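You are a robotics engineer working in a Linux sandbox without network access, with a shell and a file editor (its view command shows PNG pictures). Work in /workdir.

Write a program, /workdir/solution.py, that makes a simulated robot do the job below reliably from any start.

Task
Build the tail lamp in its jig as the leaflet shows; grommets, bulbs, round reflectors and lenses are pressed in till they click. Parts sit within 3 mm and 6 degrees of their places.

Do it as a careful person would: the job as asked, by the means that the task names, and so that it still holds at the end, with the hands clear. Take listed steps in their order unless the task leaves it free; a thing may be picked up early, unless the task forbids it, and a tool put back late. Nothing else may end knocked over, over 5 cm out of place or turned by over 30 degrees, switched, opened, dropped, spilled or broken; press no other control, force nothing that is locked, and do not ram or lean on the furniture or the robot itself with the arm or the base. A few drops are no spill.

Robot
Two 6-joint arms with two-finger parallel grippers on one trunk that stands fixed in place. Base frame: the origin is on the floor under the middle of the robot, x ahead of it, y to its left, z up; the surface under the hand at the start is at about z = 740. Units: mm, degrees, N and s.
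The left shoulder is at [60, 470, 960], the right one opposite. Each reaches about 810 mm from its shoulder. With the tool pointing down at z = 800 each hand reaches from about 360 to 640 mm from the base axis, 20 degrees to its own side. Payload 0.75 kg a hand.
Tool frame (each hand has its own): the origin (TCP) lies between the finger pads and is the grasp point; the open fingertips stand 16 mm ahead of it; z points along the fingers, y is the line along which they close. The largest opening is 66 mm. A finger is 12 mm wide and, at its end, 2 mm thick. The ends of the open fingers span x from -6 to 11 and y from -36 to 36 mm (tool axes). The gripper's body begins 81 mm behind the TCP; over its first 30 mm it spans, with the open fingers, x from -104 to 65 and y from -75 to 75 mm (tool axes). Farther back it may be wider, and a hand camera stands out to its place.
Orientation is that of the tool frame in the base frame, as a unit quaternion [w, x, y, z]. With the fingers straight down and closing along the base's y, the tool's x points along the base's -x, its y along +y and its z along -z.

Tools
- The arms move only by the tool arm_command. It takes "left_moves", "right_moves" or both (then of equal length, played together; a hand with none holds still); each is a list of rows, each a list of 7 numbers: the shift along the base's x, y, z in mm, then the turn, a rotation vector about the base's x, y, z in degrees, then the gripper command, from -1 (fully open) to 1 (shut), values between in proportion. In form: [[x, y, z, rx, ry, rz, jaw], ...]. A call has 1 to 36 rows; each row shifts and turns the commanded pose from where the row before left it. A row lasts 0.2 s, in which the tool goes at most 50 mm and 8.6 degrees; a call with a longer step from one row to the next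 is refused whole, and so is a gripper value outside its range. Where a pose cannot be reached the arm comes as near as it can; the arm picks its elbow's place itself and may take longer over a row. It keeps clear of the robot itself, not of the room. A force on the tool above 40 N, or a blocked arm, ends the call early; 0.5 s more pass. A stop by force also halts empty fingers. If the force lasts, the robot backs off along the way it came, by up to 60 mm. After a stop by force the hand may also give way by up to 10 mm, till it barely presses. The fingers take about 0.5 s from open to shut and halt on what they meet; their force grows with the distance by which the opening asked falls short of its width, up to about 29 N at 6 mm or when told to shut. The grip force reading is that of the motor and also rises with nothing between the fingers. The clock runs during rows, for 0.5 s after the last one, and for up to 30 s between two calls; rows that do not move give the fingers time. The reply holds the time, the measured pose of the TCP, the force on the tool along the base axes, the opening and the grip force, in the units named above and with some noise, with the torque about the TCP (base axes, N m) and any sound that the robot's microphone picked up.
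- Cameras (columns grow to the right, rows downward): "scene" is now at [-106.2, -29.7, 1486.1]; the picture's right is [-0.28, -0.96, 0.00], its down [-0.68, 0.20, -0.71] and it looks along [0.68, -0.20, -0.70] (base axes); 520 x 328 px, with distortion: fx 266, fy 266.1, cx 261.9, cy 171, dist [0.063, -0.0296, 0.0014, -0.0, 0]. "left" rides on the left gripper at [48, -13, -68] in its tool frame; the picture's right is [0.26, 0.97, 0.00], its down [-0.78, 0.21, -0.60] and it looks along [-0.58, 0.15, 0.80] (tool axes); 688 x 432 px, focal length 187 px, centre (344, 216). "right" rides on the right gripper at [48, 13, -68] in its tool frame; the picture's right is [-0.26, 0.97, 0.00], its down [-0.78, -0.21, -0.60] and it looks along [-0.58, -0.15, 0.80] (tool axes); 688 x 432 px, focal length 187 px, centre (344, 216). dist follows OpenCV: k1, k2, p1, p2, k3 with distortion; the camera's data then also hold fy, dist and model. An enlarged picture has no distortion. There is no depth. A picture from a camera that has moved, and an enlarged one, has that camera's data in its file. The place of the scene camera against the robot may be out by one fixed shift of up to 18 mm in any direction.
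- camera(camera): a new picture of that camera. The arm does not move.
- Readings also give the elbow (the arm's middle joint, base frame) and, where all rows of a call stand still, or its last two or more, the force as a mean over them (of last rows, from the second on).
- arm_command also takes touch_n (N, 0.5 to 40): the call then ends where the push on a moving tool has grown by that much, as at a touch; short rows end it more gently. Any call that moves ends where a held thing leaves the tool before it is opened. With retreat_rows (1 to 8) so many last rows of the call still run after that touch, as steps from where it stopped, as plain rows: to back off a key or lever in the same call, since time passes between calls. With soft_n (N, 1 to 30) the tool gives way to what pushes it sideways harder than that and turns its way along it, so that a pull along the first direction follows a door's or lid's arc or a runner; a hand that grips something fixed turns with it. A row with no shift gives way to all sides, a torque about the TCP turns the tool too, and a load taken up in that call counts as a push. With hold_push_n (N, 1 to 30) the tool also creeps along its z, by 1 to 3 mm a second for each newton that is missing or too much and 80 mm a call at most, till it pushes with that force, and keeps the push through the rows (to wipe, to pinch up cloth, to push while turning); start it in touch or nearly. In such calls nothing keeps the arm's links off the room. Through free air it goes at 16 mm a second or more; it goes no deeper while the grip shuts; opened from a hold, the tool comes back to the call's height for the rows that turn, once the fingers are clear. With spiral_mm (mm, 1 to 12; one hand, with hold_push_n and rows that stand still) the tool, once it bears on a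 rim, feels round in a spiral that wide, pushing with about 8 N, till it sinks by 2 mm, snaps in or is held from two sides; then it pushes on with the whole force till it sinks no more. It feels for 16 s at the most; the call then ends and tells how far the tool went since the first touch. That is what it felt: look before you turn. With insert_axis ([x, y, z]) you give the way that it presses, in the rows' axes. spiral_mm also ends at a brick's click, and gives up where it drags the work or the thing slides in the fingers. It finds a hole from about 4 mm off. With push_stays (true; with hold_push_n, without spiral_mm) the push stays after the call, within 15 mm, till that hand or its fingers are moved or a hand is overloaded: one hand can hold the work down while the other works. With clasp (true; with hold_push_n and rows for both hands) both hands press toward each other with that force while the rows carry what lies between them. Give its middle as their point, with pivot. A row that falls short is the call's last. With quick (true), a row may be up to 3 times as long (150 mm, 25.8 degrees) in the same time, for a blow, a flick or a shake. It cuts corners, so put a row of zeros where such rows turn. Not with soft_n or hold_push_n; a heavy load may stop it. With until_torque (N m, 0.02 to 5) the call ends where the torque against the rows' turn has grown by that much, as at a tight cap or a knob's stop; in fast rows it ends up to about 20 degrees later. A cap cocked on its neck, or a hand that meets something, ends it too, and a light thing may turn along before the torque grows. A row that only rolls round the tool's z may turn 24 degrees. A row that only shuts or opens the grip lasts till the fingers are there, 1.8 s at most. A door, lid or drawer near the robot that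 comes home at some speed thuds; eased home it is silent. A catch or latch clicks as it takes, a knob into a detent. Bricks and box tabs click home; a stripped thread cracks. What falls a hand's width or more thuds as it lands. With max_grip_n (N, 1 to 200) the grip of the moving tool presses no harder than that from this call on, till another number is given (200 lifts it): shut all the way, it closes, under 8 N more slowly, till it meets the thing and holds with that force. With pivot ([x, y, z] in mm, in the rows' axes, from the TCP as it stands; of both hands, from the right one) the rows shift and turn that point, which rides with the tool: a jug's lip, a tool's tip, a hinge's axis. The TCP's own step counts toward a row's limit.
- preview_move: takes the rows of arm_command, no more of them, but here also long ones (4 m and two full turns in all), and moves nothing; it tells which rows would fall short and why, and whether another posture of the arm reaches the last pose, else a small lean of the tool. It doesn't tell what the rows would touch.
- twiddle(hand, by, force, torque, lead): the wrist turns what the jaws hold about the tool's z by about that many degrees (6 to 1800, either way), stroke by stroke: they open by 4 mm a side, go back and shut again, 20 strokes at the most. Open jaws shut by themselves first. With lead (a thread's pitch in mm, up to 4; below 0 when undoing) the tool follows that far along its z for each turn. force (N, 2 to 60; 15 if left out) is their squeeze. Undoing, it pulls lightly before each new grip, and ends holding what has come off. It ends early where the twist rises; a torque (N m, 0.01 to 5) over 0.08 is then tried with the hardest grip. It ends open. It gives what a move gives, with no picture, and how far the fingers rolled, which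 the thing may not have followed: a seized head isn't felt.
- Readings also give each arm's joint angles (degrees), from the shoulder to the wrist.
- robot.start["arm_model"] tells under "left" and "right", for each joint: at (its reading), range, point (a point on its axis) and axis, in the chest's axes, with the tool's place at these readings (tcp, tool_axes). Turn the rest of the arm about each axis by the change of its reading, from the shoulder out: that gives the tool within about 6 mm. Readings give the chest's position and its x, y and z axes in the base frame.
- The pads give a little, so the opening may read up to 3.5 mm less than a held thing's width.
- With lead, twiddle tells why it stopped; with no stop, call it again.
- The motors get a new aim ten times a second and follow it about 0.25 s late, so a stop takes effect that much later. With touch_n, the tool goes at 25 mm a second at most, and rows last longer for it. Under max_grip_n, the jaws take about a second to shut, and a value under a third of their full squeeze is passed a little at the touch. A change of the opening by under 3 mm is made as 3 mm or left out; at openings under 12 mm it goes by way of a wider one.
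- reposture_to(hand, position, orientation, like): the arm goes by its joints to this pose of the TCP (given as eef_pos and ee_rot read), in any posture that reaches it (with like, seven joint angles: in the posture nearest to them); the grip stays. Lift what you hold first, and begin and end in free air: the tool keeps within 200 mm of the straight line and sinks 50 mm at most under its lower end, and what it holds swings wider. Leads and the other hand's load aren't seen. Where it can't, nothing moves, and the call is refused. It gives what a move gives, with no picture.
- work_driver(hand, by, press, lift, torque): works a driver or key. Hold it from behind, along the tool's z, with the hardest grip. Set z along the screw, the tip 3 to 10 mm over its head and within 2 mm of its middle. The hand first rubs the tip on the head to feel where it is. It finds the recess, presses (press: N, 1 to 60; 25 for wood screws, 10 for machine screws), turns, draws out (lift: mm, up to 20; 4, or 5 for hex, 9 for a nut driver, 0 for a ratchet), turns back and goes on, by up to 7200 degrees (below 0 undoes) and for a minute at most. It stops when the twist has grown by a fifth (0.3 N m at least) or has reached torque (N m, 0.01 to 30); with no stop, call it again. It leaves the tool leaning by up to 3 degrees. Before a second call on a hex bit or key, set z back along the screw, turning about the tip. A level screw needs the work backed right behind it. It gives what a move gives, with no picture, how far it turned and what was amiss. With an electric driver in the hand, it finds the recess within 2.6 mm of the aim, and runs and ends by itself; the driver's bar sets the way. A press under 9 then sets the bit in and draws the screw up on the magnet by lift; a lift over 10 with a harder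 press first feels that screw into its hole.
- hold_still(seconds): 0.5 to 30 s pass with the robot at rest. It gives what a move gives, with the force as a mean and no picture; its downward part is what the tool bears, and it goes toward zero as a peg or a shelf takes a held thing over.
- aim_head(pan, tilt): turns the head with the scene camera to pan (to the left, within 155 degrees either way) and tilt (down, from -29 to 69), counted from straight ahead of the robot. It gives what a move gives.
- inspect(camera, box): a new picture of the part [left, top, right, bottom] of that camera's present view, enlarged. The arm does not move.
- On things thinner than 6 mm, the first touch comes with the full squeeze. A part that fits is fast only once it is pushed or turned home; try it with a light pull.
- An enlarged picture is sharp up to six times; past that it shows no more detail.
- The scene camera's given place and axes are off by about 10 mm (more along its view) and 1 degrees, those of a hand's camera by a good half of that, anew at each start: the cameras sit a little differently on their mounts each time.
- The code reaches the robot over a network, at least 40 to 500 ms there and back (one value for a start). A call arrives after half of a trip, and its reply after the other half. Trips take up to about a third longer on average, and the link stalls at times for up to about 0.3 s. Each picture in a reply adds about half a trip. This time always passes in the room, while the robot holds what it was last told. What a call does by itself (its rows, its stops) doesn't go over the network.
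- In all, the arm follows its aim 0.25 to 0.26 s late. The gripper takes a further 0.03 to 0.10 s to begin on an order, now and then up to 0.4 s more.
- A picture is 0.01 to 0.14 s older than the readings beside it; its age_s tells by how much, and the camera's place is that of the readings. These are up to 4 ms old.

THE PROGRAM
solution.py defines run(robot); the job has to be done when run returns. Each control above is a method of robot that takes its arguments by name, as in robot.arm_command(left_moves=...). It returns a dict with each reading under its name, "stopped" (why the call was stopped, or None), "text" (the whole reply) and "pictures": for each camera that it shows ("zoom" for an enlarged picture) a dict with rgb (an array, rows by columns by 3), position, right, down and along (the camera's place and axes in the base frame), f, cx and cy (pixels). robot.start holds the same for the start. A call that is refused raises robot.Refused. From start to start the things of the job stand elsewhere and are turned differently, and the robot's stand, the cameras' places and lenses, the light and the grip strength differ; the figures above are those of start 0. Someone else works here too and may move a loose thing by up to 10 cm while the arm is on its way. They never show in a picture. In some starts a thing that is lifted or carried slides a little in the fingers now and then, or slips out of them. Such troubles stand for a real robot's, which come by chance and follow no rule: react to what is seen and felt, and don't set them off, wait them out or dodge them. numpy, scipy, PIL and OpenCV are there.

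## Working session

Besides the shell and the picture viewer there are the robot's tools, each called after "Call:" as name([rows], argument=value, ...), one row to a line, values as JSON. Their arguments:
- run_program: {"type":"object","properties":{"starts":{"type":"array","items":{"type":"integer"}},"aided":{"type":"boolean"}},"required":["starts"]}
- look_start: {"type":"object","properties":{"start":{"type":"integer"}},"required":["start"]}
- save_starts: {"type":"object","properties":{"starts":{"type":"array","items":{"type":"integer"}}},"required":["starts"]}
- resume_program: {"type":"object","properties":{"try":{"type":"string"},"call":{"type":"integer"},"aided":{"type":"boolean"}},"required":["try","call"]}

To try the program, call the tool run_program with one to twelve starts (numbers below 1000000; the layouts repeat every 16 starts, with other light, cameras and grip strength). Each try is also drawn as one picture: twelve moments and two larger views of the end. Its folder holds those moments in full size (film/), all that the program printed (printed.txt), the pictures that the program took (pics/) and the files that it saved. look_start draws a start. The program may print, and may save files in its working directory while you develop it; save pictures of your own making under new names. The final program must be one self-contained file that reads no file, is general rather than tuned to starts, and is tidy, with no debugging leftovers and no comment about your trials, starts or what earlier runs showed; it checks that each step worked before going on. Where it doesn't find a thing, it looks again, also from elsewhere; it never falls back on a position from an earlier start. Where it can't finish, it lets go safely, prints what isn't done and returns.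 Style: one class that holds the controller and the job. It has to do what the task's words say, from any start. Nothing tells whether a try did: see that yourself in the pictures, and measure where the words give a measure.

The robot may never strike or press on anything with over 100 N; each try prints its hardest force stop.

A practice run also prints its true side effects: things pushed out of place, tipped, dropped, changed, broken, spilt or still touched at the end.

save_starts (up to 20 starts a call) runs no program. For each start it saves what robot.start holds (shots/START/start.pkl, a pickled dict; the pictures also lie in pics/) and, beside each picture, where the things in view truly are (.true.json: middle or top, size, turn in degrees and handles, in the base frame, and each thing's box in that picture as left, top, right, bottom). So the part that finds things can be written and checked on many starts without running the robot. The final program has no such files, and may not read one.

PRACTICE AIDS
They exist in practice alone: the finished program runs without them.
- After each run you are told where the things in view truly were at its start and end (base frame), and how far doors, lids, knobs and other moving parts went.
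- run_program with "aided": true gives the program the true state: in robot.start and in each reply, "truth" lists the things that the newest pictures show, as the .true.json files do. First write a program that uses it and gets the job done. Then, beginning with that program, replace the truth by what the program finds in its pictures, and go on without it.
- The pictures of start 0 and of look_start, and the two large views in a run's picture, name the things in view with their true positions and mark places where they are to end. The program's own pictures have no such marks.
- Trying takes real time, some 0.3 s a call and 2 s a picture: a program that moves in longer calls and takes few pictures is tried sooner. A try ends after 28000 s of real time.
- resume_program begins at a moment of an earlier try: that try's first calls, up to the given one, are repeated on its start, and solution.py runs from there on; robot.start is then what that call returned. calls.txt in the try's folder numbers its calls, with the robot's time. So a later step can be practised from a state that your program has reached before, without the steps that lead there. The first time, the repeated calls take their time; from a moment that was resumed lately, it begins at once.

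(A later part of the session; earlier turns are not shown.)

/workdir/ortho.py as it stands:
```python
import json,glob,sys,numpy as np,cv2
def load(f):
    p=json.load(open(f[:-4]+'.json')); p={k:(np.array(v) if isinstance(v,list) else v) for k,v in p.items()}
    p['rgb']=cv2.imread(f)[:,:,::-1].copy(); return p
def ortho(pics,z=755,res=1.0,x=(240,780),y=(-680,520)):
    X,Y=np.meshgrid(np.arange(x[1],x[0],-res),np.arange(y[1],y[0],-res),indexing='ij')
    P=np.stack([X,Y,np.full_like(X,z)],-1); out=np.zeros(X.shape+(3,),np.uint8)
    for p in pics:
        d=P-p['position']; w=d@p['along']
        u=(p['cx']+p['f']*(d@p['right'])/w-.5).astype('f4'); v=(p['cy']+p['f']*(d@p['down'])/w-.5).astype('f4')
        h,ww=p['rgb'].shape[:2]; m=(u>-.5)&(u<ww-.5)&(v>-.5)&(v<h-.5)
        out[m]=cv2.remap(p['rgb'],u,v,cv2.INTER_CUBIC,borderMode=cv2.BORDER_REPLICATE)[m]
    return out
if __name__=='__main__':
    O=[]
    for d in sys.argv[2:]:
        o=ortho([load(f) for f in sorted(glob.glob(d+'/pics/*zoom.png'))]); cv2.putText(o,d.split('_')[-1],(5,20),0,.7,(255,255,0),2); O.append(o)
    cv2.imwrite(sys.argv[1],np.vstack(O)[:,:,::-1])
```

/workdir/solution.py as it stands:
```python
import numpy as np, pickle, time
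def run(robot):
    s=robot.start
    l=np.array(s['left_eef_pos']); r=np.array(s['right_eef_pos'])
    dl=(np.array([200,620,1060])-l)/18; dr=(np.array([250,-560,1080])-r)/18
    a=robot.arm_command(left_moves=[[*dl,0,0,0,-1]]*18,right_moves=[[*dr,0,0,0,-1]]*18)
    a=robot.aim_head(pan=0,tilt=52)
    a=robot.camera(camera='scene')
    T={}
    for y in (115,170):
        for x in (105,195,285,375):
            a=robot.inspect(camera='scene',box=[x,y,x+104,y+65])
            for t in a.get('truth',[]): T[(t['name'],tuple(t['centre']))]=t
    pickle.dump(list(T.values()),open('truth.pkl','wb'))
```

Call:
run_program(starts=[9,10,11,12,13,14,15], aided=true)

```text
start 9: the program ran to its end; ended at 8 s after 11 calls; force stops 0; side effects: none; picture: runs/007_start9/film.png
truly, at the start (base frame, mm): lamp jig middle [500.0, -48.0, 756.0], turned -1.0 degrees; lamp housing middle [574.0, 243.0, 764.0], turned -97.0 degrees; reflector bowl middle [555.0, -272.0, 762.0], turned -90.0 degrees; reflector bowl middle [529.0, -342.0, 762.0], turned -105.0 degrees; reflector bowl middle [604.0, -401.0, 762.0], turned -26.0 degrees; reflector bowl middle [536.0, -502.0, 762.0], turned -31.0 degrees; steel collar middle [368.0, -423.0, 761.0], turned 6.0 degrees; steel collar middle [309.0, -353.0, 761.0], turned -119.0 degrees; steel collar middle [290.0, -523.0, 752.0], turned -6.0 degrees; amber bulb middle [307.0, -296.0, 759.0], turned -67.0 degrees; white bulb middle [612.0, -336.0, 761.0], turned -80.0 degrees; white bulb middle [349.0, -329.0, 770.0], turned -116.0 degrees; amber bulb middle [494.0, -563.0, 761.0], turned -97.0 degrees; amber lens middle [441.0, 138.0, 767.0], turned -89.0 degrees; red lens middle [439.0, 268.0, 767.0],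 turned -89.0 degrees; amber lens middle [356.0, 138.0, 767.0], turned -89.0 degrees
truly, at the end (base frame, mm): lamp jig middle [500.0, -48.0, 756.0], turned -1.0 degrees; lamp housing middle [574.0, 243.0, 764.0], turned -97.0 degrees; reflector bowl middle [555.0, -272.0, 762.0], turned -90.0 degrees; reflector bowl middle [529.0, -342.0, 762.0], turned -105.0 degrees; reflector bowl middle [604.0, -401.0, 762.0], turned -26.0 degrees; reflector bowl middle [536.0, -502.0, 762.0], turned -31.0 degrees; steel collar middle [368.0, -423.0, 761.0], turned 6.0 degrees; steel collar middle [309.0, -353.0, 761.0], turned -119.0 degrees; steel collar middle [290.0, -523.0, 752.0], turned -6.0 degrees; amber bulb middle [307.0, -296.0, 759.0], turned -67.0 degrees; white bulb middle [612.0, -336.0, 761.0], turned -80.0 degrees; white bulb middle [349.0, -329.0, 770.0], turned -116.0 degrees; amber bulb middle [494.0, -563.0, 761.0], turned -97.0 degrees; amber lens middle [441.0, 138.0, 767.0], turned -89.0 degrees; red lens middle [439.0, 268.0, 767.0], turned -89.0 degrees; amber lens middle [356.0, 138.0, 767.0], turned -89.0 degrees

start 10: the program ran to its end; ended at 7 s after 11 calls; force stops 0; side effects: none; picture: runs/007_start10/film.png
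truly, at the start (base frame, mm): lamp jig middle [437.0, -50.0, 756.0], turned -1.0 degrees; lamp housing middle [564.0, 281.0, 764.0], turned -97.0 degrees; reflector bowl middle [550.0, -210.0, 762.0], turned -88.0 degrees; reflector bowl middle [553.0, -282.0, 762.0], turned -88.0 degrees; reflector bowl middle [555.0, -354.0, 762.0], turned -88.0 degrees; reflector bowl middle [549.0, -485.0, 758.0], turned -172.0 degrees; steel collar middle [374.0, -268.0, 761.0], turned 81.0 degrees; steel collar middle [337.0, -445.0, 761.0], turned -156.0 degrees; amber bulb middle [439.0, -427.0, 770.0], turned -160.0 degrees; white bulb middle [612.0, -282.0, 761.0], turned -75.0 degrees; white bulb middle [488.0, -318.0, 770.0], turned -25.0 degrees; amber bulb middle [494.0, -502.0, 750.0], turned 10.0 degrees; amber lens middle [403.0, 216.0, 767.0], turned -170.0 degrees; red lens middle [408.0, 322.0, 767.0], turned -89.0 degrees; amber lens middle [316.0, 272.0, 767.0], turned -114.0 degrees; round reflector middle [340.0, 368.0, 758.0], turned 55.0 degrees
truly, at the end (base frame, mm): lamp jig middle [437.0, -50.0, 756.0], turned -1.0 degrees; lamp housing middle [564.0, 281.0, 764.0], turned -97.0 degrees; reflector bowl middle [550.0, -210.0, 762.0], turned -88.0 degrees; reflector bowl middle [553.0, -282.0, 762.0], turned -88.0 degrees; reflector bowl middle [555.0, -354.0, 762.0], turned -88.0 degrees; reflector bowl middle [549.0, -485.0, 758.0], turned -172.0 degrees; steel collar middle [374.0, -268.0, 761.0], turned 81.0 degrees; steel collar middle [337.0, -445.0, 761.0], turned -156.0 degrees; amber bulb middle [439.0, -427.0, 770.0], turned -160.0 degrees; white bulb middle [612.0, -282.0, 761.0], turned -75.0 degrees; white bulb middle [488.0, -318.0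, 770.0], turned -25.0 degrees; amber bulb middle [494.0, -502.0, 750.0], turned 10.0 degrees; amber lens middle [403.0, 216.0, 767.0], turned -170.0 degrees; red lens middle [408.0, 322.0, 767.0], turned -89.0 degrees; amber lens middle [316.0, 272.0, 767.0], turned -114.0 degrees; round reflector middle [340.0, 368.0, 758.0], turned 55.0 degrees

start 11: the program ran to its end; ended at 7 s after 11 calls; force stops 0; side effects: none; picture: runs/007_start11/film.png
truly, at the start (base frame, mm): lamp jig middle [544.0, -31.0, 756.0], turned 171.0 degrees; lamp housing middle [672.0, 287.0, 764.0], turned 101.0 degrees; reflector bowl middle [463.0, -164.0, 758.0], turned -144.0 degrees; reflector bowl middle [724.0, -292.0, 753.0], turned 143.0 degrees; reflector bowl middle [655.0, -366.0, 762.0], turned -90.0 degrees; reflector bowl middle [555.0, -502.0, 753.0], turned -96.0 degrees; steel collar middle [467.0, -271.0, 761.0], turned -36.0 degrees; steel collar middle [417.0, -306.0, 761.0], turned -105.0 degrees; steel collar middle [387.0, -420.0, 752.0], turned -33.0 degrees; amber bulb middle [523.0, -230.0, 770.0], turned -94.0 degrees; white bulb middle [634.0, -283.0, 770.0], turned 157.0 degrees; white bulb middle [611.0, -362.0, 770.0], turned 176.0 degrees; amber bulb middle [652.0, -514.0, 761.0], turned 72.0 degrees; amber lens middle [515.0, 193.0, 767.0], turned -88.0 degrees; red lens middle [510.0, 323.0, 767.0], turned -88.0 degrees; amber lens middle [430.0, 190.0, 767.0], turned -88.0 degrees
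truly, at the end (base frame, mm): lamp jig middle [544.0, -31.0, 756.0], turned 171.0 degrees; lamp housing middle [672.0, 287.0, 764.0], turned 101.0 degrees; reflector bowl middle [463.0, -164.0, 758.0], turned -144.0 degrees; reflector bowl middle [724.0, -292.0, 753.0], turned 143.0 degrees; reflector bowl middle [655.0, -366.0, 762.0], turned -90.0 degrees; reflector bowl middle [555.0, -502.0, 753.0], turned -96.0 degrees; steel collar middle [467.0, -271.0, 761.0], turned -36.0 degrees; steel collar middle [417.0, -306.0, 761.0], turned -105.0 degrees; steel collar middle [387.0, -420.0, 752.0], turned -33.0 degrees; amber bulb middle [523.0, -230.0, 770.0], turned -94.0 degrees; white bulb middle [634.0, -283.0, 770.0], turned 157.0 degrees; white bulb middle [611.0, -362.0, 770.0], turned 176.0 degrees; amber bulb middle [652.0, -514.0, 761.0], turned 72.0 degrees; amber lens middle [515.0, 193.0, 767.0], turned -88.0 degrees; red lens middle [510.0, 323.0, 767.0], turned -88.0 degrees; amber lens middle [430.0, 190.0, 767.0], turned -88.0 degrees

start 12: the program ran to its end; ended at 6 s after 11 calls; force stops 0; side effects: none; picture: runs/007_start12/film.png
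truly, at the start (base frame, mm): lamp jig middle [453.0, -97.0, 756.0], turned -168.0 degrees; lamp housing middle [602.0, 269.0, 764.0], turned -8.0 degrees; reflector bowl middle [555.0, -272.0, 762.0], turned -90.0 degrees; reflector bowl middle [628.0, -342.0, 758.0], turned 22.0 degrees; reflector bowl middle [622.0, -413.0, 753.0], turned 92.0 degrees; reflector bowl middle [579.0, -483.0, 762.0], turned 173.0 degrees; steel collar middle [436.0, -342.0, 761.0], turned -152.0 degrees; steel collar middle [369.0, -336.0, 761.0], turned 58.0 degrees; steel collar middle [282.0, -491.0, 747.0], turned -111.0 degrees; amber bulb middle [369.0, -438.0, 770.0], turned -160.0 degrees; white bulb middle [537.0, -366.0, 770.0], turned 170.0 degrees; white bulb middle [312.0, -366.0, 770.0], turned -159.0 degrees; amber bulb middle [501.0, -518.0, 770.0], turned 116.0 degrees; amber lens middle [418.0, 149.0, 767.0], turned -97.0 degrees; red lens middle [434.0, 278.0, 767.0], turned -97.0 degrees; amber lens middle [334.0, 159.0, 767.0], turned -97.0 degrees
truly, at the end (base frame, mm): lamp jig middle [453.0, -97.0, 756.0], turned -168.0 degrees; lamp housing middle [602.0, 269.0, 764.0], turned -8.0 degrees; reflector bowl middle [555.0, -272.0, 762.0], turned -90.0 degrees; reflector bowl middle [628.0, -342.0, 758.0], turned 22.0 degrees; reflector bowl middle [622.0, -413.0, 753.0], turned 92.0 degrees; reflector bowl middle [579.0, -483.0, 762.0], turned 173.0 degrees; steel collar middle [436.0, -342.0, 761.0], turned -152.0 degrees; steel collar middle [369.0, -336.0, 761.0], turned 58.0 degrees; steel collar middle [282.0, -491.0, 747.0], turned -111.0 degrees; amber bulb middle [369.0, -438.0, 770.0], turned -160.0 degrees; white bulb middle [537.0, -366.0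, 770.0], turned 170.0 degrees; white bulb middle [312.0, -366.0, 770.0], turned -159.0 degrees; amber bulb middle [501.0, -518.0, 770.0], turned 116.0 degrees; amber lens middle [418.0, 149.0, 767.0], turned -97.0 degrees; red lens middle [434.0, 278.0, 767.0], turned -97.0 degrees; amber lens middle [334.0, 159.0, 767.0], turned -97.0 degrees

start 13: the program ran to its end; ended at 9 s after 11 calls; force stops 0; side effects: none; picture: runs/007_start13/film.png
truly, at the start (base frame, mm): lamp jig middle [525.0, -84.0, 756.0], turned 177.0 degrees; lamp housing middle [587.0, 254.0, 764.0], turned -92.0 degrees; reflector bowl middle [555.0, -222.0, 762.0], turned -90.0 degrees; reflector bowl middle [555.0, -294.0, 762.0], turned -90.0 degrees; reflector bowl middle [555.0, -366.0, 762.0], turned -90.0 degrees; reflector bowl middle [555.0, -533.0, 753.0], turned 133.0 degrees; steel collar middle [311.0, -367.0, 761.0], turned -118.0 degrees; steel collar middle [385.0, -480.0, 752.0], turned -176.0 degrees; amber bulb middle [369.0, -207.0, 759.0], turned -172.0 degrees; white bulb middle [392.0, -353.0, 770.0], turned 158.0 degrees; white bulb middle [445.0, -347.0, 770.0], turned -15.0 degrees; amber bulb middle [498.0, -448.0, 770.0], turned 34.0 degrees; amber lens middle [418.0, 190.0, 767.0], turned -90.0 degrees; red lens middle [418.0, 320.0, 767.0], turned -90.0 degrees; amber lens middle [333.0, 190.0, 767.0], turned -90.0 degrees; round reflector middle [332.0, 461.0, 749.0], turned -134.0 degrees
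truly, at the end (base frame, mm): lamp jig middle [525.0, -84.0, 756.0], turned 177.0 degrees; lamp housing middle [587.0, 254.0, 764.0], turned -92.0 degrees; reflector bowl middle [555.0, -222.0, 762.0], turned -90.0 degrees; reflector bowl middle [555.0, -294.0, 762.0], turned -90.0 degrees; reflector bowl middle [555.0, -366.0, 762.0], turned -90.0 degrees; reflector bowl middle [555.0, -533.0, 753.0], turned 133.0 degrees; steel collar middle [311.0, -367.0, 761.0], turned -118.0 degrees; steel collar middle [472.0, -258.0, 761.0], turned 66.0 degrees; steel collar middle [385.0, -480.0, 752.0], turned -176.0 degrees; amber bulb middle [369.0, -207.0, 759.0], turned -172.0 degrees; white bulb middle [392.0, -353.0, 770.0], turned 158.0 degrees; white bulb middle [445.0, -347.0, 770.0], turned -15.0 degrees; amber bulb middle [498.0, -448.0, 770.0], turned 34.0 degrees; amber lens middle [418.0, 190.0, 767.0], turned -90.0 degrees; red lens middle [418.0, 320.0, 767.0], turned -90.0 degrees; amber lens middle [333.0, 190.0, 767.0], turned -90.0 degrees

start 14: the program ran to its end; ended at 7 s after 11 calls; force stops 0; side effects: none; picture: runs/007_start14/film.png
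truly, at the start (base frame, mm): lamp jig middle [490.0, -106.0, 756.0], turned 13.0 degrees; lamp housing middle [596.0, 168.0, 764.0], turned -91.0 degrees; reflector bowl middle [605.0, -322.0, 762.0], turned -90.0 degrees; reflector bowl middle [605.0, -394.0, 762.0], turned -90.0 degrees; reflector bowl middle [582.0, -474.0, 762.0], turned -84.0 degrees; reflector bowl middle [623.0, -625.0, 753.0], turned 123.0 degrees; steel collar middle [503.0, -438.0, 761.0], turned -144.0 degrees; steel collar middle [454.0, -384.0, 761.0], turned 149.0 degrees; steel collar middle [338.0, -379.0, 752.0], turned 68.0 degrees; amber bulb middle [443.0, -297.0, 770.0], turned -50.0 degrees; white bulb middle [664.0, -434.0, 761.0], turned 44.0 degrees; white bulb middle [500.0, -351.0, 770.0], turned 169.0 degrees; amber bulb middle [555.0, -615.0, 761.0], turned -2.0 degrees; amber lens middle [484.0, 90.0, 767.0], turned -91.0 degrees; red lens middle [453.0, 264.0, 767.0], turned 174.0 degrees; amber lens middle [399.0, 92.0, 767.0], turned -91.0 degrees
truly, at the end (base frame, mm): lamp jig middle [490.0, -106.0, 756.0], turned 13.0 degrees; lamp housing middle [596.0, 168.0, 764.0], turned -91.0 degrees; reflector bowl middle [605.0, -322.0, 762.0], turned -90.0 degrees; reflector bowl middle [605.0, -394.0, 762.0], turned -90.0 degrees; reflector bowl middle [582.0, -474.0, 762.0], turned -84.0 degrees; reflector bowl middle [623.0, -625.0, 753.0], turned 123.0 degrees; steel collar middle [503.0, -438.0, 761.0], turned -144.0 degrees; steel collar middle [454.0, -384.0, 761.0], turned 149.0 degrees; steel collar middle [338.0, -379.0, 752.0], turned 68.0 degrees; amber bulb middle [443.0, -297.0, 770.0], turned -50.0 degrees; white bulb middle [664.0, -434.0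, 761.0], turned 44.0 degrees; white bulb middle [500.0, -351.0, 770.0], turned 169.0 degrees; amber bulb middle [555.0, -615.0, 761.0], turned -2.0 degrees; amber lens middle [484.0, 90.0, 767.0], turned -91.0 degrees; red lens middle [453.0, 264.0, 767.0], turned 174.0 degrees; amber lens middle [399.0, 92.0, 767.0], turned -91.0 degrees

start 15: the program ran to its end; ended at 8 s after 11 calls; force stops 0; side effects: none; picture: runs/007_start15/film.png
truly, at the start (base frame, mm): lamp jig middle [507.0, -111.0, 756.0], turned 8.0 degrees; lamp housing middle [548.0, 227.0, 764.0], turned -87.0 degrees; reflector bowl middle [319.0, -443.0, 762.0], turned -104.0 degrees; reflector bowl middle [532.0, -360.0, 762.0], turned -177.0 degrees; reflector bowl middle [622.0, -426.0, 753.0], turned 112.0 degrees; reflector bowl middle [458.0, -557.0, 753.0], turned 153.0 degrees; steel collar middle [471.0, -391.0, 761.0], turned -119.0 degrees; steel collar middle [387.0, -328.0, 761.0], turned 15.0 degrees; steel collar middle [617.0, -483.0, 747.0], turned -108.0 degrees; amber bulb middle [333.0, -283.0, 770.0], turned -172.0 degrees; white bulb middle [583.0, -343.0, 770.0], turned 56.0 degrees; white bulb middle [547.0, -450.0, 759.0], turned -12.0 degrees; amber bulb middle [509.0, -470.0, 759.0], turned 101.0 degrees; amber lens middle [430.0, 137.0, 767.0], turned -86.0 degrees; red lens middle [435.0, 270.0, 767.0], turned -87.0 degrees; amber lens middle [358.0, 136.0, 767.0], turned -87.0 degrees
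truly, at the end (base frame, mm): lamp jig middle [507.0, -111.0, 756.0], turned 8.0 degrees; lamp housing middle [548.0, 227.0, 764.0], turned -87.0 degrees; reflector bowl middle [319.0, -443.0, 762.0], turned -104.0 degrees; reflector bowl middle [532.0, -360.0, 762.0], turned -177.0 degrees; reflector bowl middle [622.0, -426.0, 753.0], turned 112.0 degrees; reflector bowl middle [458.0, -557.0, 753.0], turned 153.0 degrees; steel collar middle [471.0, -391.0, 761.0], turned -119.0 degrees; steel collar middle [387.0, -328.0, 761.0], turned 15.0 degrees; steel collar middle [617.0, -483.0, 747.0], turned -108.0 degrees; amber bulb middle [333.0, -283.0, 770.0], turned -172.0 degrees; white bulb middle [583.0, -343.0, 770.0], turned 56.0 degrees; white bulb middle [547.0, -450.0, 759.0], turned -12.0 degrees; amber bulb middle [509.0, -470.0, 759.0], turned 101.0 degrees; amber lens middle [430.0, 137.0, 767.0], turned -86.0 degrees; red lens middle [435.0, 270.0, 767.0], turned -87.0 degrees; amber lens middle [358.0, 136.0, 767.0], turned -87.0 degrees
```

```bash
cd /workdir; python3 - <<'EOF'
from ortho import *
O=[]
for i in [1,2,4,5,6,7,8,9,10,11,12,13,14,15]:
    d=glob.glob(f'runs/00[67]_start{i}')[0]
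    o=ortho([load(f) for f in sorted(glob.glob(d+'/pics/*zoom.png'))],res=1.0,x=(240,760),y=(-660,520)); cv2.putText(o,str(i),(5,25),0,.9,(255,255,0),2); O.append(cv2.resize(o,None,fx=.8,fy=.8,interpolation=cv2.INTER_AREA))
cv2.imwrite('v/a.png',np.vstack([np.hstack(O[k:k+2]) for k in (0,2,4,6)])[:,:,::-1])
cv2.imwrite('v/b.png',np.vstack([np.hstack(O[k:k+2]) for k in (8,10,12)])[:,:,::-1])
EOF
```

```text
(no output)
```

View /workdir/v/a.png

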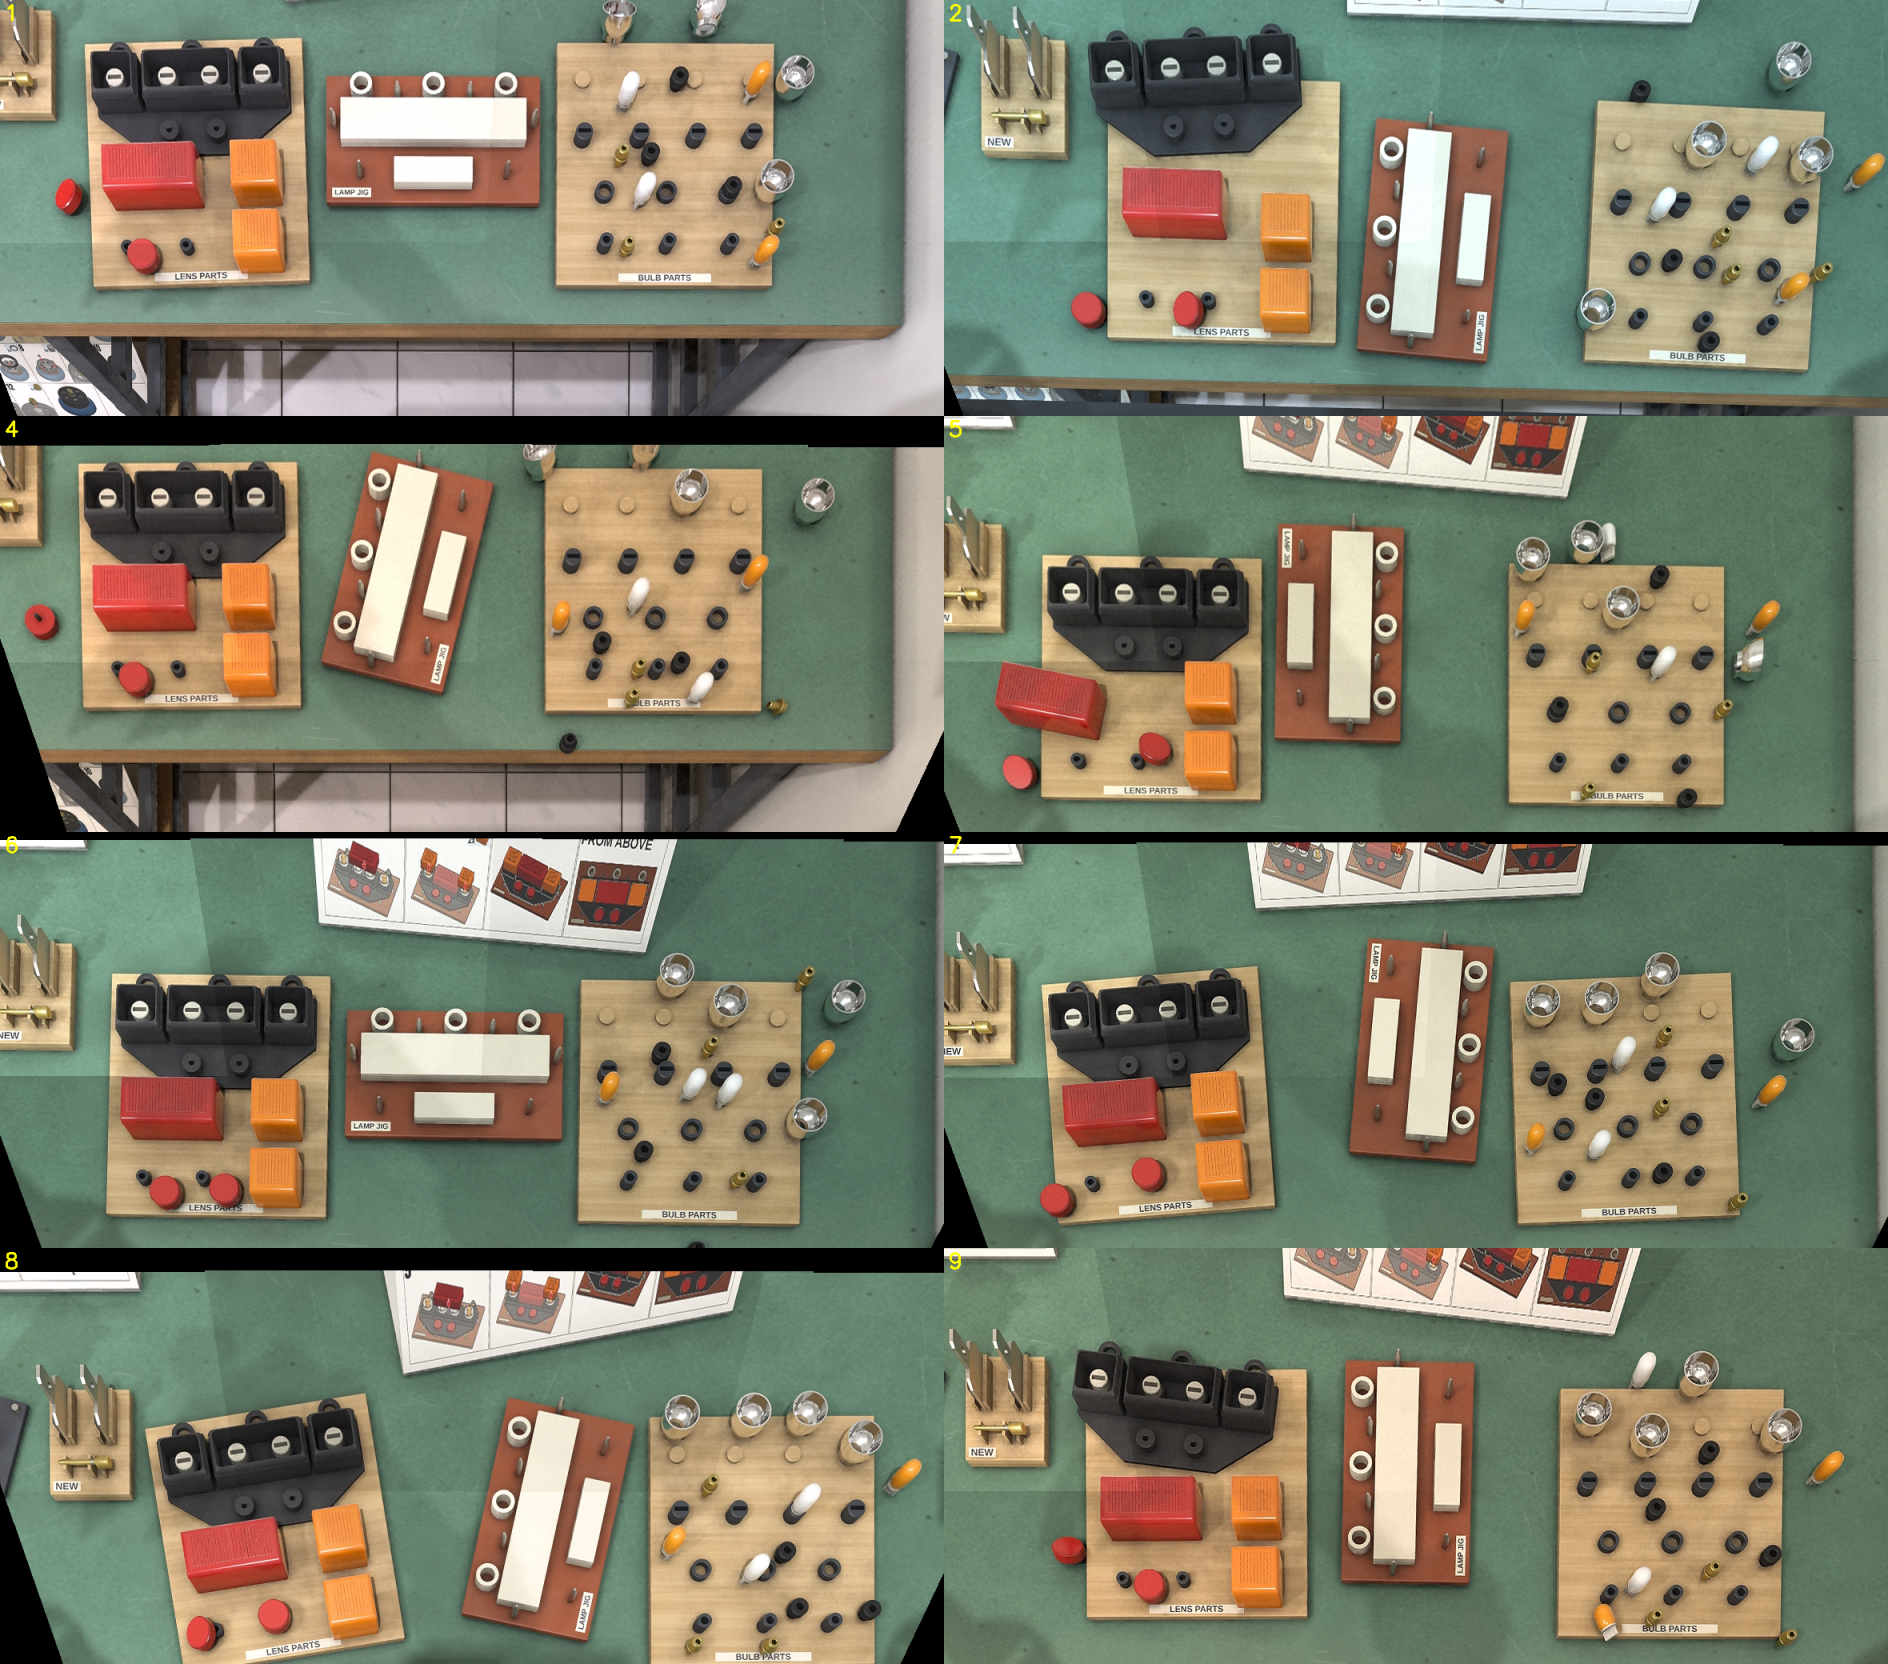

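View /workdir/v/b.png

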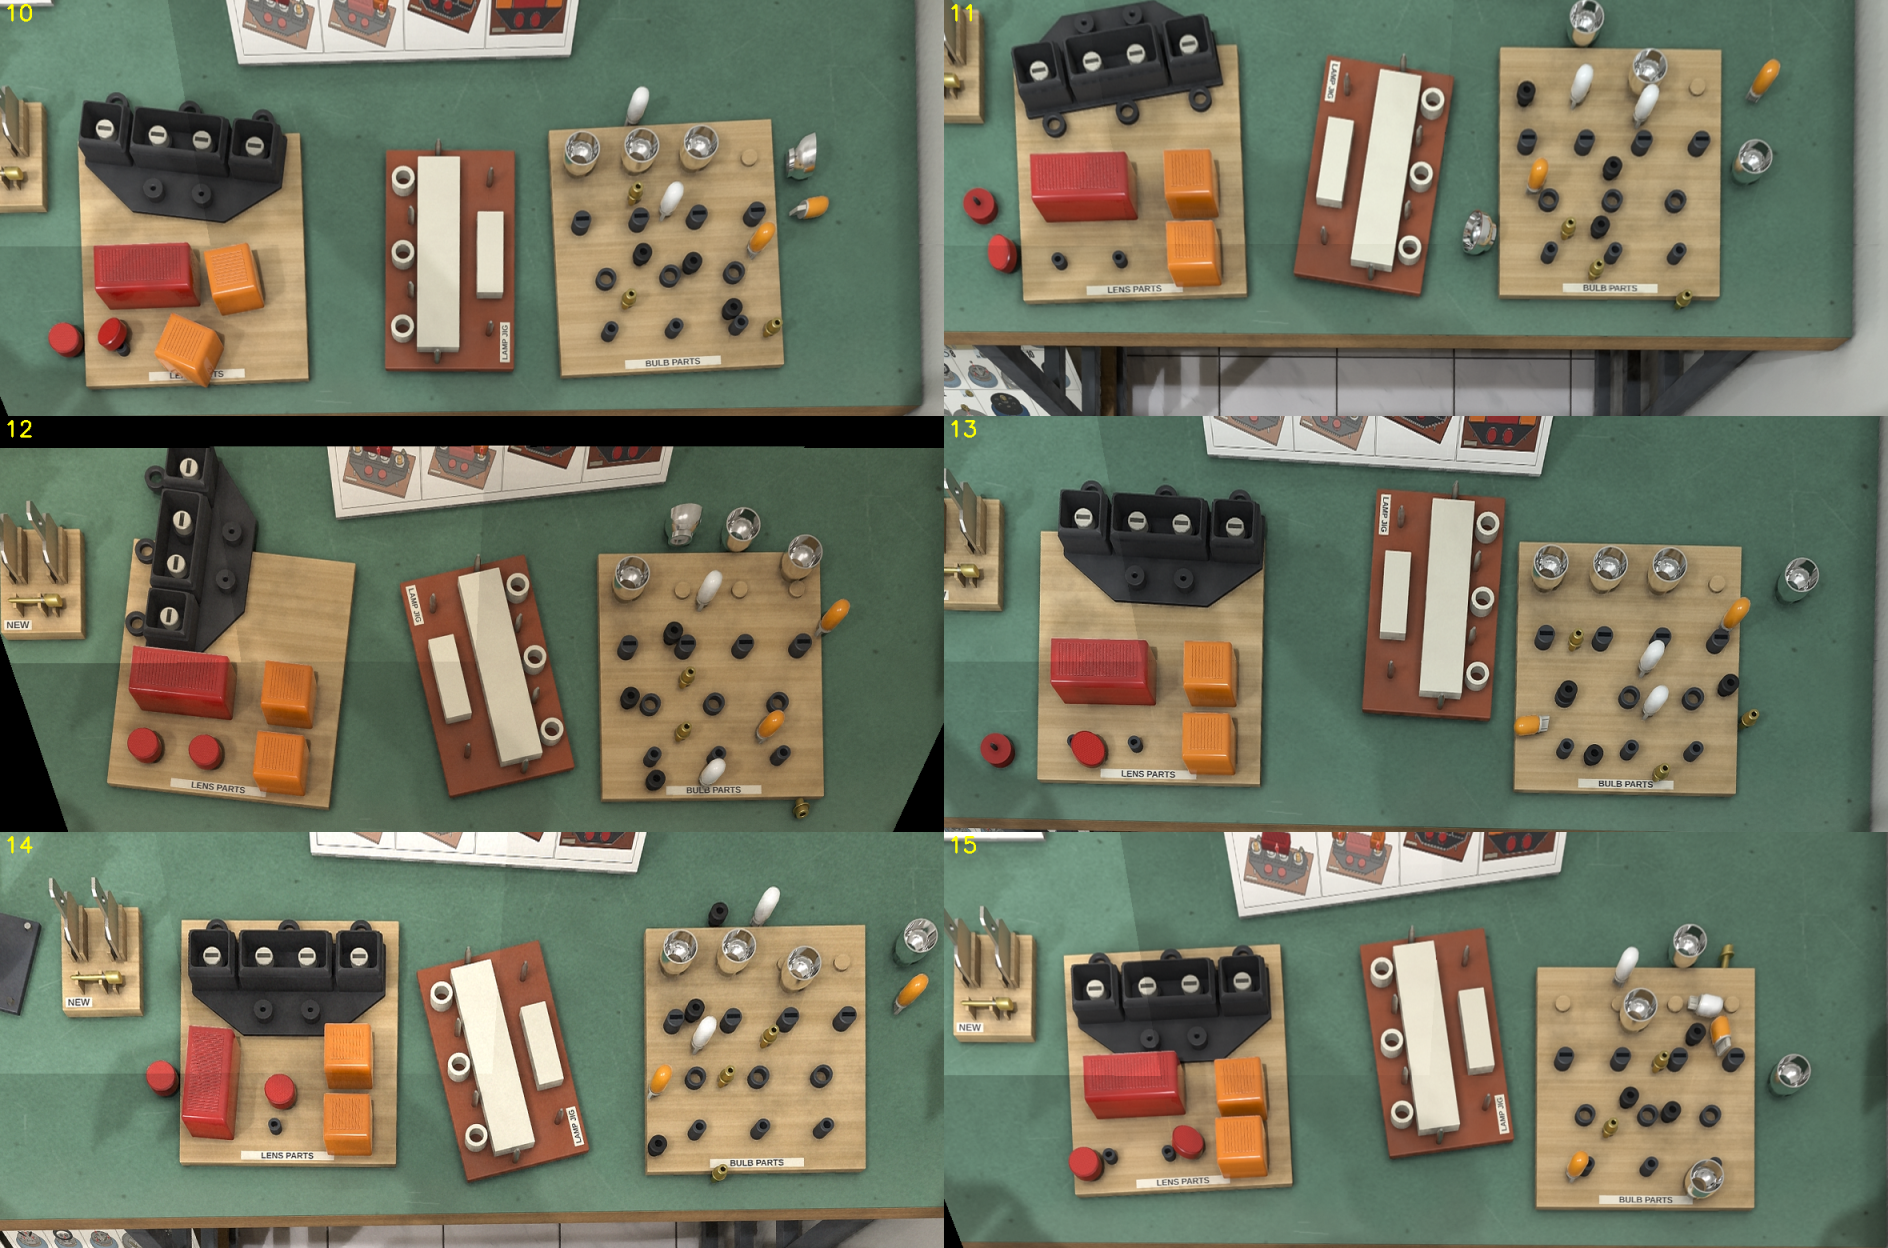

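```bash
cd /workdir
mkdir -p dev; cat > dev/kin.py <<'EOF'
import numpy as np, cv2, pickle, time
from scipy.spatial.transform import Rotation
def rot(v): return Rotation.from_rotvec(np.asarray(v,float),degrees=True).as_matrix()
def rotvec(R): return Rotation.from_matrix(R).as_rotvec(degrees=True)
def Rx(a): return rot([a,0,0])
def Ry(a): return rot([0,a,0])
def Rz(a): return rot([0,0,a])
def pose(p=(0,0,0),R=None):
    T=np.eye(4); T[:3,3]=p
    if R is not None: T[:3,:3]=R
    return T
inv=np.linalg.inv
SH={'left':np.array([60,470,960.]),'right':np.array([60,-470,960.])}
def joints(s,h):
    q=np.array(s[h+'_joint angles'])[[0,1,3,4,5,6]]
    return q*([-1,1,1,-1,1,-1] if h=='left' else 1)
def fk(h,q):
    R=Rz(q[0])@Ry(q[1]); p=SH[h]+R@[60,0,300]; R=R@Ry(q[2]); p=p+R@[0,0,300]
    R=R@Rz(q[3])@Ry(q[4])@Rz(q[5]); return pose(p+R@[0,0,199.8],R)
def read(s,h):
    w,x,y,z=s[h+'_ee_rot']; return pose(s[h+'_eef_pos'],Rotation.from_quat([x,y,z,w]).as_matrix())
def ik(h,T):
    w=T[:3,3]-199.8*T[:3,2]-SH[h]; a=np.hypot(60,300); b=300; d=np.linalg.norm(w)
    if d>a+b-1: return None
    q1=np.degrees(np.arctan2(w[1],w[0])); off=np.degrees(np.arctan2(60,300))
    el=np.degrees(np.arccos((d*d-a*a-b*b)/(2*a*b)))
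    q2=np.degrees(np.arctan2(np.hypot(w[0],w[1]),w[2])-np.arccos((d*d+a*a-b*b)/(2*a*d)))-off
    q3=el+off; M=(Rz(q1)@Ry(q2+q3)).T@T[:3,:3]
    return np.array([q1,q2,q3,*np.degrees([np.arctan2(M[1,2],M[0,2]),np.arccos(M[2,2]),np.arctan2(M[2,1],-M[2,0])])])
def tool(p,yaw=0,tilt=0,roll=0): return pose(p,Rz(yaw)@Ry(180-tilt)@Rz(roll))
class X:
    def __init__(s,robot):
        s.r=robot; s.s=robot.start; s.cmd={h:read(s.s,h) for h in SH}; s.jaw={h:-1. if s.s[h+'_opening']>60 else 1. for h in SH}; s.log=[]
    def go(s,h,T,jaw=None,v=30,w=7,wait=0,**k):
        if jaw is not None: s.jaw[h]=jaw
        C=s.cmd[h]; d=T[:3,3]-C[:3,3]; r=rotvec(T[:3,:3]@C[:3,:3].T)
        n=int(max(1,np.ceil(np.linalg.norm(d)/v),np.ceil(np.linalg.norm(r)/w)))
        rows=[[*(d/n),*(r/n),s.jaw[h]]]*n+[[0,0,0,0,0,0,s.jaw[h]]]*wait
        s.cmd[h]=T.copy()
        for i in range(0,len(rows),36):
            s.s=s.r.arm_command(**{h+'_moves':[[float(x) for x in r] for r in rows[i:i+36]]},**k)
            if s.s['stopped']:
                print('STOP',s.s['stopped']); s.cmd[h]=read(s.s,h); break
        return s.s
    def rep(s,h,tag=''):
        T=read(s.s,h); print(tag,h,'pos',T[:3,3],'err',(T[:3,3]-s.cmd[h][:3,3]).round(1),rotvec(T[:3,:3]@s.cmd[h][:3,:3].T).round(1),'F',s.s[h+'_ft_force'],'open',s.s[h+'_opening'],s.s[h+'_gripper_force'])
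    def pic(s,cam,box=None,tag=''):
        a=s.r.inspect(camera=cam,box=[int(b) for b in box]) if box is not None else s.r.camera(camera=cam)
        p=a['pictures']['zoom' if box is not None else cam]
        s.log.append(dict(p,cam=cam,tag=tag,truth=a.get('truth'),state={k:v for k,v in s.s.items() if k not in('pictures','truth','text')},cmd={h:c.copy() for h,c in s.cmd.items()}))
        return p
    def save(s): pickle.dump(s.log,open('log.pkl','wb'))
EOF
python3 - <<'EOF'
import sys; sys.path.insert(0,'dev')
from kin import *
for i in range(3):
    s=pickle.load(open(f'shots/{i}/start.pkl','rb'))
    for h in SH:
        q=joints(s,h); T=fk(h,q); Tr=read(s,h); p=s['pictures'][h]
        C=inv(Tr)@pose(p['position'],np.c_[p['right'],p['down'],p['along']])
        print((T[:3,3]-Tr[:3,3]).round(1),rotvec(T[:3,:3]@Tr[:3,:3].T).round(2),(ik(h,Tr)-q).round(1),C[:3,3].round(2),rotvec(C[:3,:3]).round(2),p['f'],p.get('dist'))
EOF
cat > dev/e1.py <<'EOF'
def run(robot):
    x=X(robot)
    x.go('left',tool([300,450,1020]))
    h='right'
    robot.aim_head(pan=-10,tilt=50)
    P=[([420,-130,900],40,10,0),([420,-130,840],40,10,0),([420,-130,840],40,30,0),([420,-130,840],0,0,0),([420,-130,840],-50,0,0),([420,-130,840],90,0,0),([420,-130,840],150,0,0),([420,-130,840],90,25,0),
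       ([500,-130,840],30,20,0),([500,-60,860],40,30,0),([340,-130,840],50,0,0),([340,-200,860],50,20,0),([400,-250,900],60,20,0),([420,-130,840],0,25,0),([420,-130,840],40,10,0),([420,-130,900],40,10,0)]
    for p in P:
        x.go(h,tool(*p),wait=2); x.rep(h); x.pic(h,[114,30,574,319])
    x.go(h,tool([400,-200,950],40,10,0))
    for j in (-1,-.5,0,.5,1):
        x.go(h,x.cmd[h],jaw=j,wait=4); x.rep(h); x.pic(h,None,'fing'); x.pic(h,[229,120,459,264],'fingz')
    x.save()
EOF
cat dev/kin.py dev/e1.py > solution.py
```

```text
[ 0.2 -0.3 -0.5] [0.09 0.09 0.05] [-0.  -0.3  0.5  0.  -0.3  0. ] [ 47.67 -12.54 -67.09] [-31.16 -23.92  72.36] 187.1 None
[ 0.3  0.1 -0.1] [-0.04 -0.04 -0.01] [-0.  -0.   0.   0.   0.  -0.1] [ 47.15  13.35 -66.39] [-25.66 -33.5  100.79] 187.1 None
[ 0.4 -0.3 -0.2] [-0.02  0.07  0.03] [-0.1 -0.2  0.2  0.1 -0.1 -0. ] [ 47.02 -12.91 -66.93] [-31.14 -24.    72.5 ] 187.1 None
[ 0.5  0.  -0.2] [-0.01  0.02 -0.03] [ 0.  -0.1  0.1 -0.   0.   0. ] [ 47.28  11.72 -65.99] [-25.74 -33.49 100.97] 187.1 None
[ 0.3 -0.1 -0.4] [0.02 0.   0.06] [-0.  -0.1  0.1 -0.  -0.   0. ] [ 47.96 -12.91 -66.92] [-31.2  -23.9   72.34] 187.1 None
[ 0.4 -0.1 -0. ] [-0.    0.05 -0.  ] [ 0.  -0.1  0.1 -0.  -0.1  0. ] [ 48.08  12.93 -66.5 ] [-25.68 -33.32 100.85] 187.1 None
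```

Call:
run_program(starts=[0], aided=true)

```text
start 0: the program ran to its end; ended at 65 s after 50 calls; force stops 0; side effects: none; picture: runs/008_start0/film.png
truly, at the start (base frame, mm): lamp jig middle [422.0, -130.0, 756.0], turned 174.0 degrees; lamp housing middle [520.0, 169.0, 764.0], turned -89.0 degrees; reflector bowl middle [589.0, -327.0, 762.0], turned 82.0 degrees; reflector bowl middle [555.0, -394.0, 762.0], turned -90.0 degrees; reflector bowl middle [555.0, -466.0, 762.0], turned -90.0 degrees; reflector bowl middle [487.0, -624.0, 753.0], turned -118.0 degrees; steel collar middle [372.0, -364.0, 761.0], turned 92.0 degrees; steel collar middle [344.0, -451.0, 761.0], turned 167.0 degrees; steel collar middle [627.0, -503.0, 749.0], turned 110.0 degrees; amber bulb middle [316.0, -500.0, 770.0], turned -118.0 degrees; white bulb middle [501.0, -425.0, 770.0], turned -114.0 degrees; white bulb middle [345.0, -408.0, 770.0], turned 80.0 degrees; amber bulb middle [447.0, -558.0, 770.0], turned -76.0 degrees; amber lens middle [412.0, 87.0, 767.0], turned -89.0 degrees; red lens middle [410.0, 217.0, 767.0], turned -89.0 degrees; amber lens middle [327.0, 86.0, 767.0], turned -89.0 degrees
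truly, at the end (base frame, mm): lamp jig middle [422.0, -130.0, 756.0], turned 174.0 degrees; lamp housing middle [520.0, 169.0, 764.0], turned -89.0 degrees; reflector bowl middle [589.0, -327.0, 762.0], turned 82.0 degrees; reflector bowl middle [555.0, -394.0, 762.0], turned -90.0 degrees; reflector bowl middle [555.0, -466.0, 762.0], turned -90.0 degrees; reflector bowl middle [487.0, -624.0, 753.0], turned -118.0 degrees; steel collar middle [372.0, -364.0, 761.0], turned 92.0 degrees; steel collar middle [344.0, -451.0, 761.0], turned 167.0 degrees; steel collar middle [627.0, -503.0, 749.0], turned 110.0 degrees; amber bulb middle [316.0, -500.0, 770.0], turned -118.0 degrees; white bulb middle [501.0, -425.0, 770.0], turned -114.0 degrees; white bulb middle [345.0, -408.0, 770.0], turned 80.0 degrees; amber bulb middle [447.0, -558.0, 770.0], turned -76.0 degrees; amber lens middle [412.0, 87.0, 767.0], turned -89.0 degrees; red lens middle [410.0, 217.0, 767.0], turned -89.0 degrees; amber lens middle [327.0, 86.0, 767.0], turned -89.0 degrees
 right pos [ 418.5 -135.4  895.7] err [-1.5 -5.4 -4.3] [-0.4  0.4 -0.8] F [-4.1, -3.4, -0.7] open 66.0 0.1
 right pos [ 421.7 -131.9  841. ] err [ 1.7 -1.9  1. ] [ 0.2 -0.4 -0.6] F [0.8, 0.2, 2.4] open 66.0 0.0
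 right pos [ 419.9 -134.3  829.8] err [ -0.1  -4.3 -10.2] [-0.7  0.5 -0.1] F [3.6, 3.6, -2.4] open 66.0 0.1
 right pos [ 415.8 -132.1  836.7] err [-4.2 -2.1 -3.3] [-1.  -0.1  0.7] F [-4.6, -4.2, 0.2] open 66.0 0.0
 right pos [ 416.2 -132.6  836.5] err [-3.8 -2.6 -3.5] [-1.7  0.4  0.5] F [-4.8, -3.9, 1.5] open 66.0 0.2
 right pos [ 417.  -132.3  833.5] err [-3.  -2.3 -6.5] [-0.1  1.2  0.1] F [-1.9, -0.2, -1.4] open 66.0 0.0
 right pos [ 416.9 -132.3  837.3] err [-3.1 -2.3 -2.7] [-0.4  1.9 -0.3] F [-4.2, -3.5, 1.4] open 66.0 0.0
 right pos [ 417.4 -131.   828. ] err [ -2.6  -1.  -12. ] [-0.2  1.5  0.6] F [4.1, 3.3, -2.7] open 66.0 0.0
 right pos [ 497.8 -135.   835.2] err [-2.2 -5.  -4.8] [-0.3  0.4  0.2] F [-5.0, -4.4, 1.7] open 66.0 0.1
 right pos [497.9 -64.9 853. ] err [-2.1 -4.9 -7. ] [-0.3  0.6 -0.4] F [-5.0, -3.8, 0.4] open 66.0 0.0
 right pos [ 340.1 -134.8  831.6] err [ 0.1 -4.8 -8.4] [-0.5  0.3 -0.5] F [2.7, 3.9, -1.4] open 66.0 0.0
 right pos [ 338.5 -201.   855. ] err [-1.5 -1.  -5. ] [-0.4  0.7  0.1] F [2.8, 3.5, -0.7] open 66.0 0.0
 right pos [ 395.5 -252.7  892. ] err [-4.5 -2.7 -8. ] [-0.   1.2  0.1] F [-0.9, -0.3, -2.1] open 66.0 0.1
 right pos [ 418.6 -136.7  836. ] err [-1.4 -6.7 -4. ] [-1.1  0.   0. ] F [-2.1, -2.8, 1.0] open 66.0 0.0
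 right pos [ 416.  -132.8  836.4] err [-4.  -2.8 -3.6] [-0.1  0.2 -0.2] F [-4.8, -3.5, 1.0] open 66.0 0.1
 right pos [ 415.1 -134.4  883.7] err [ -4.9  -4.4 -16.3] [-1.2  1.3 -0.3] F [-0.4, 0.7, -2.8] open 66.0 0.0
 right pos [ 399.8 -199.   942.3] err [-0.2  1.  -7.7] [-0.3  0.5 -0.4] F [4.1, 3.8, -0.5] open 66.0 0.1
 right pos [ 399.3 -199.9  942.5] err [-0.7  0.1 -7.5] [-0.6  0.6 -0. ] F [2.8, 2.7, -0.4] open 50.0 0.0
 right pos [ 398.8 -199.6  942.6] err [-1.2  0.4 -7.4] [-0.4  0.7 -0.1] F [3.2, 3.5, -0.2] open 33.0 0.1
 right pos [ 399.4 -199.5  942.8] err [-0.6  0.5 -7.2] [-0.3  0.5 -0.1] F [4.5, 4.2, -0.1] open 17.0 0.0
 right pos [ 398.2 -200.7  942.9] err [-1.8 -0.7 -7.1] [-0.6  0.9 -0.1] F [0.9, 0.7, -0.7] open 0.0 22.6
```

```bash
cd /workdir; python3 - <<'EOF'
import pickle,cv2,numpy as np
L=pickle.load(open('runs/008_start0/log.pkl','rb'))
I=[L[i]['rgb'] for i in (0,2,16,17,21,25)]
cv2.imwrite('v/a.png',np.vstack([np.hstack(I[k:k+2]) for k in (0,2,4)])[:,:,::-1])
EOF
```

```text
(no output)
```

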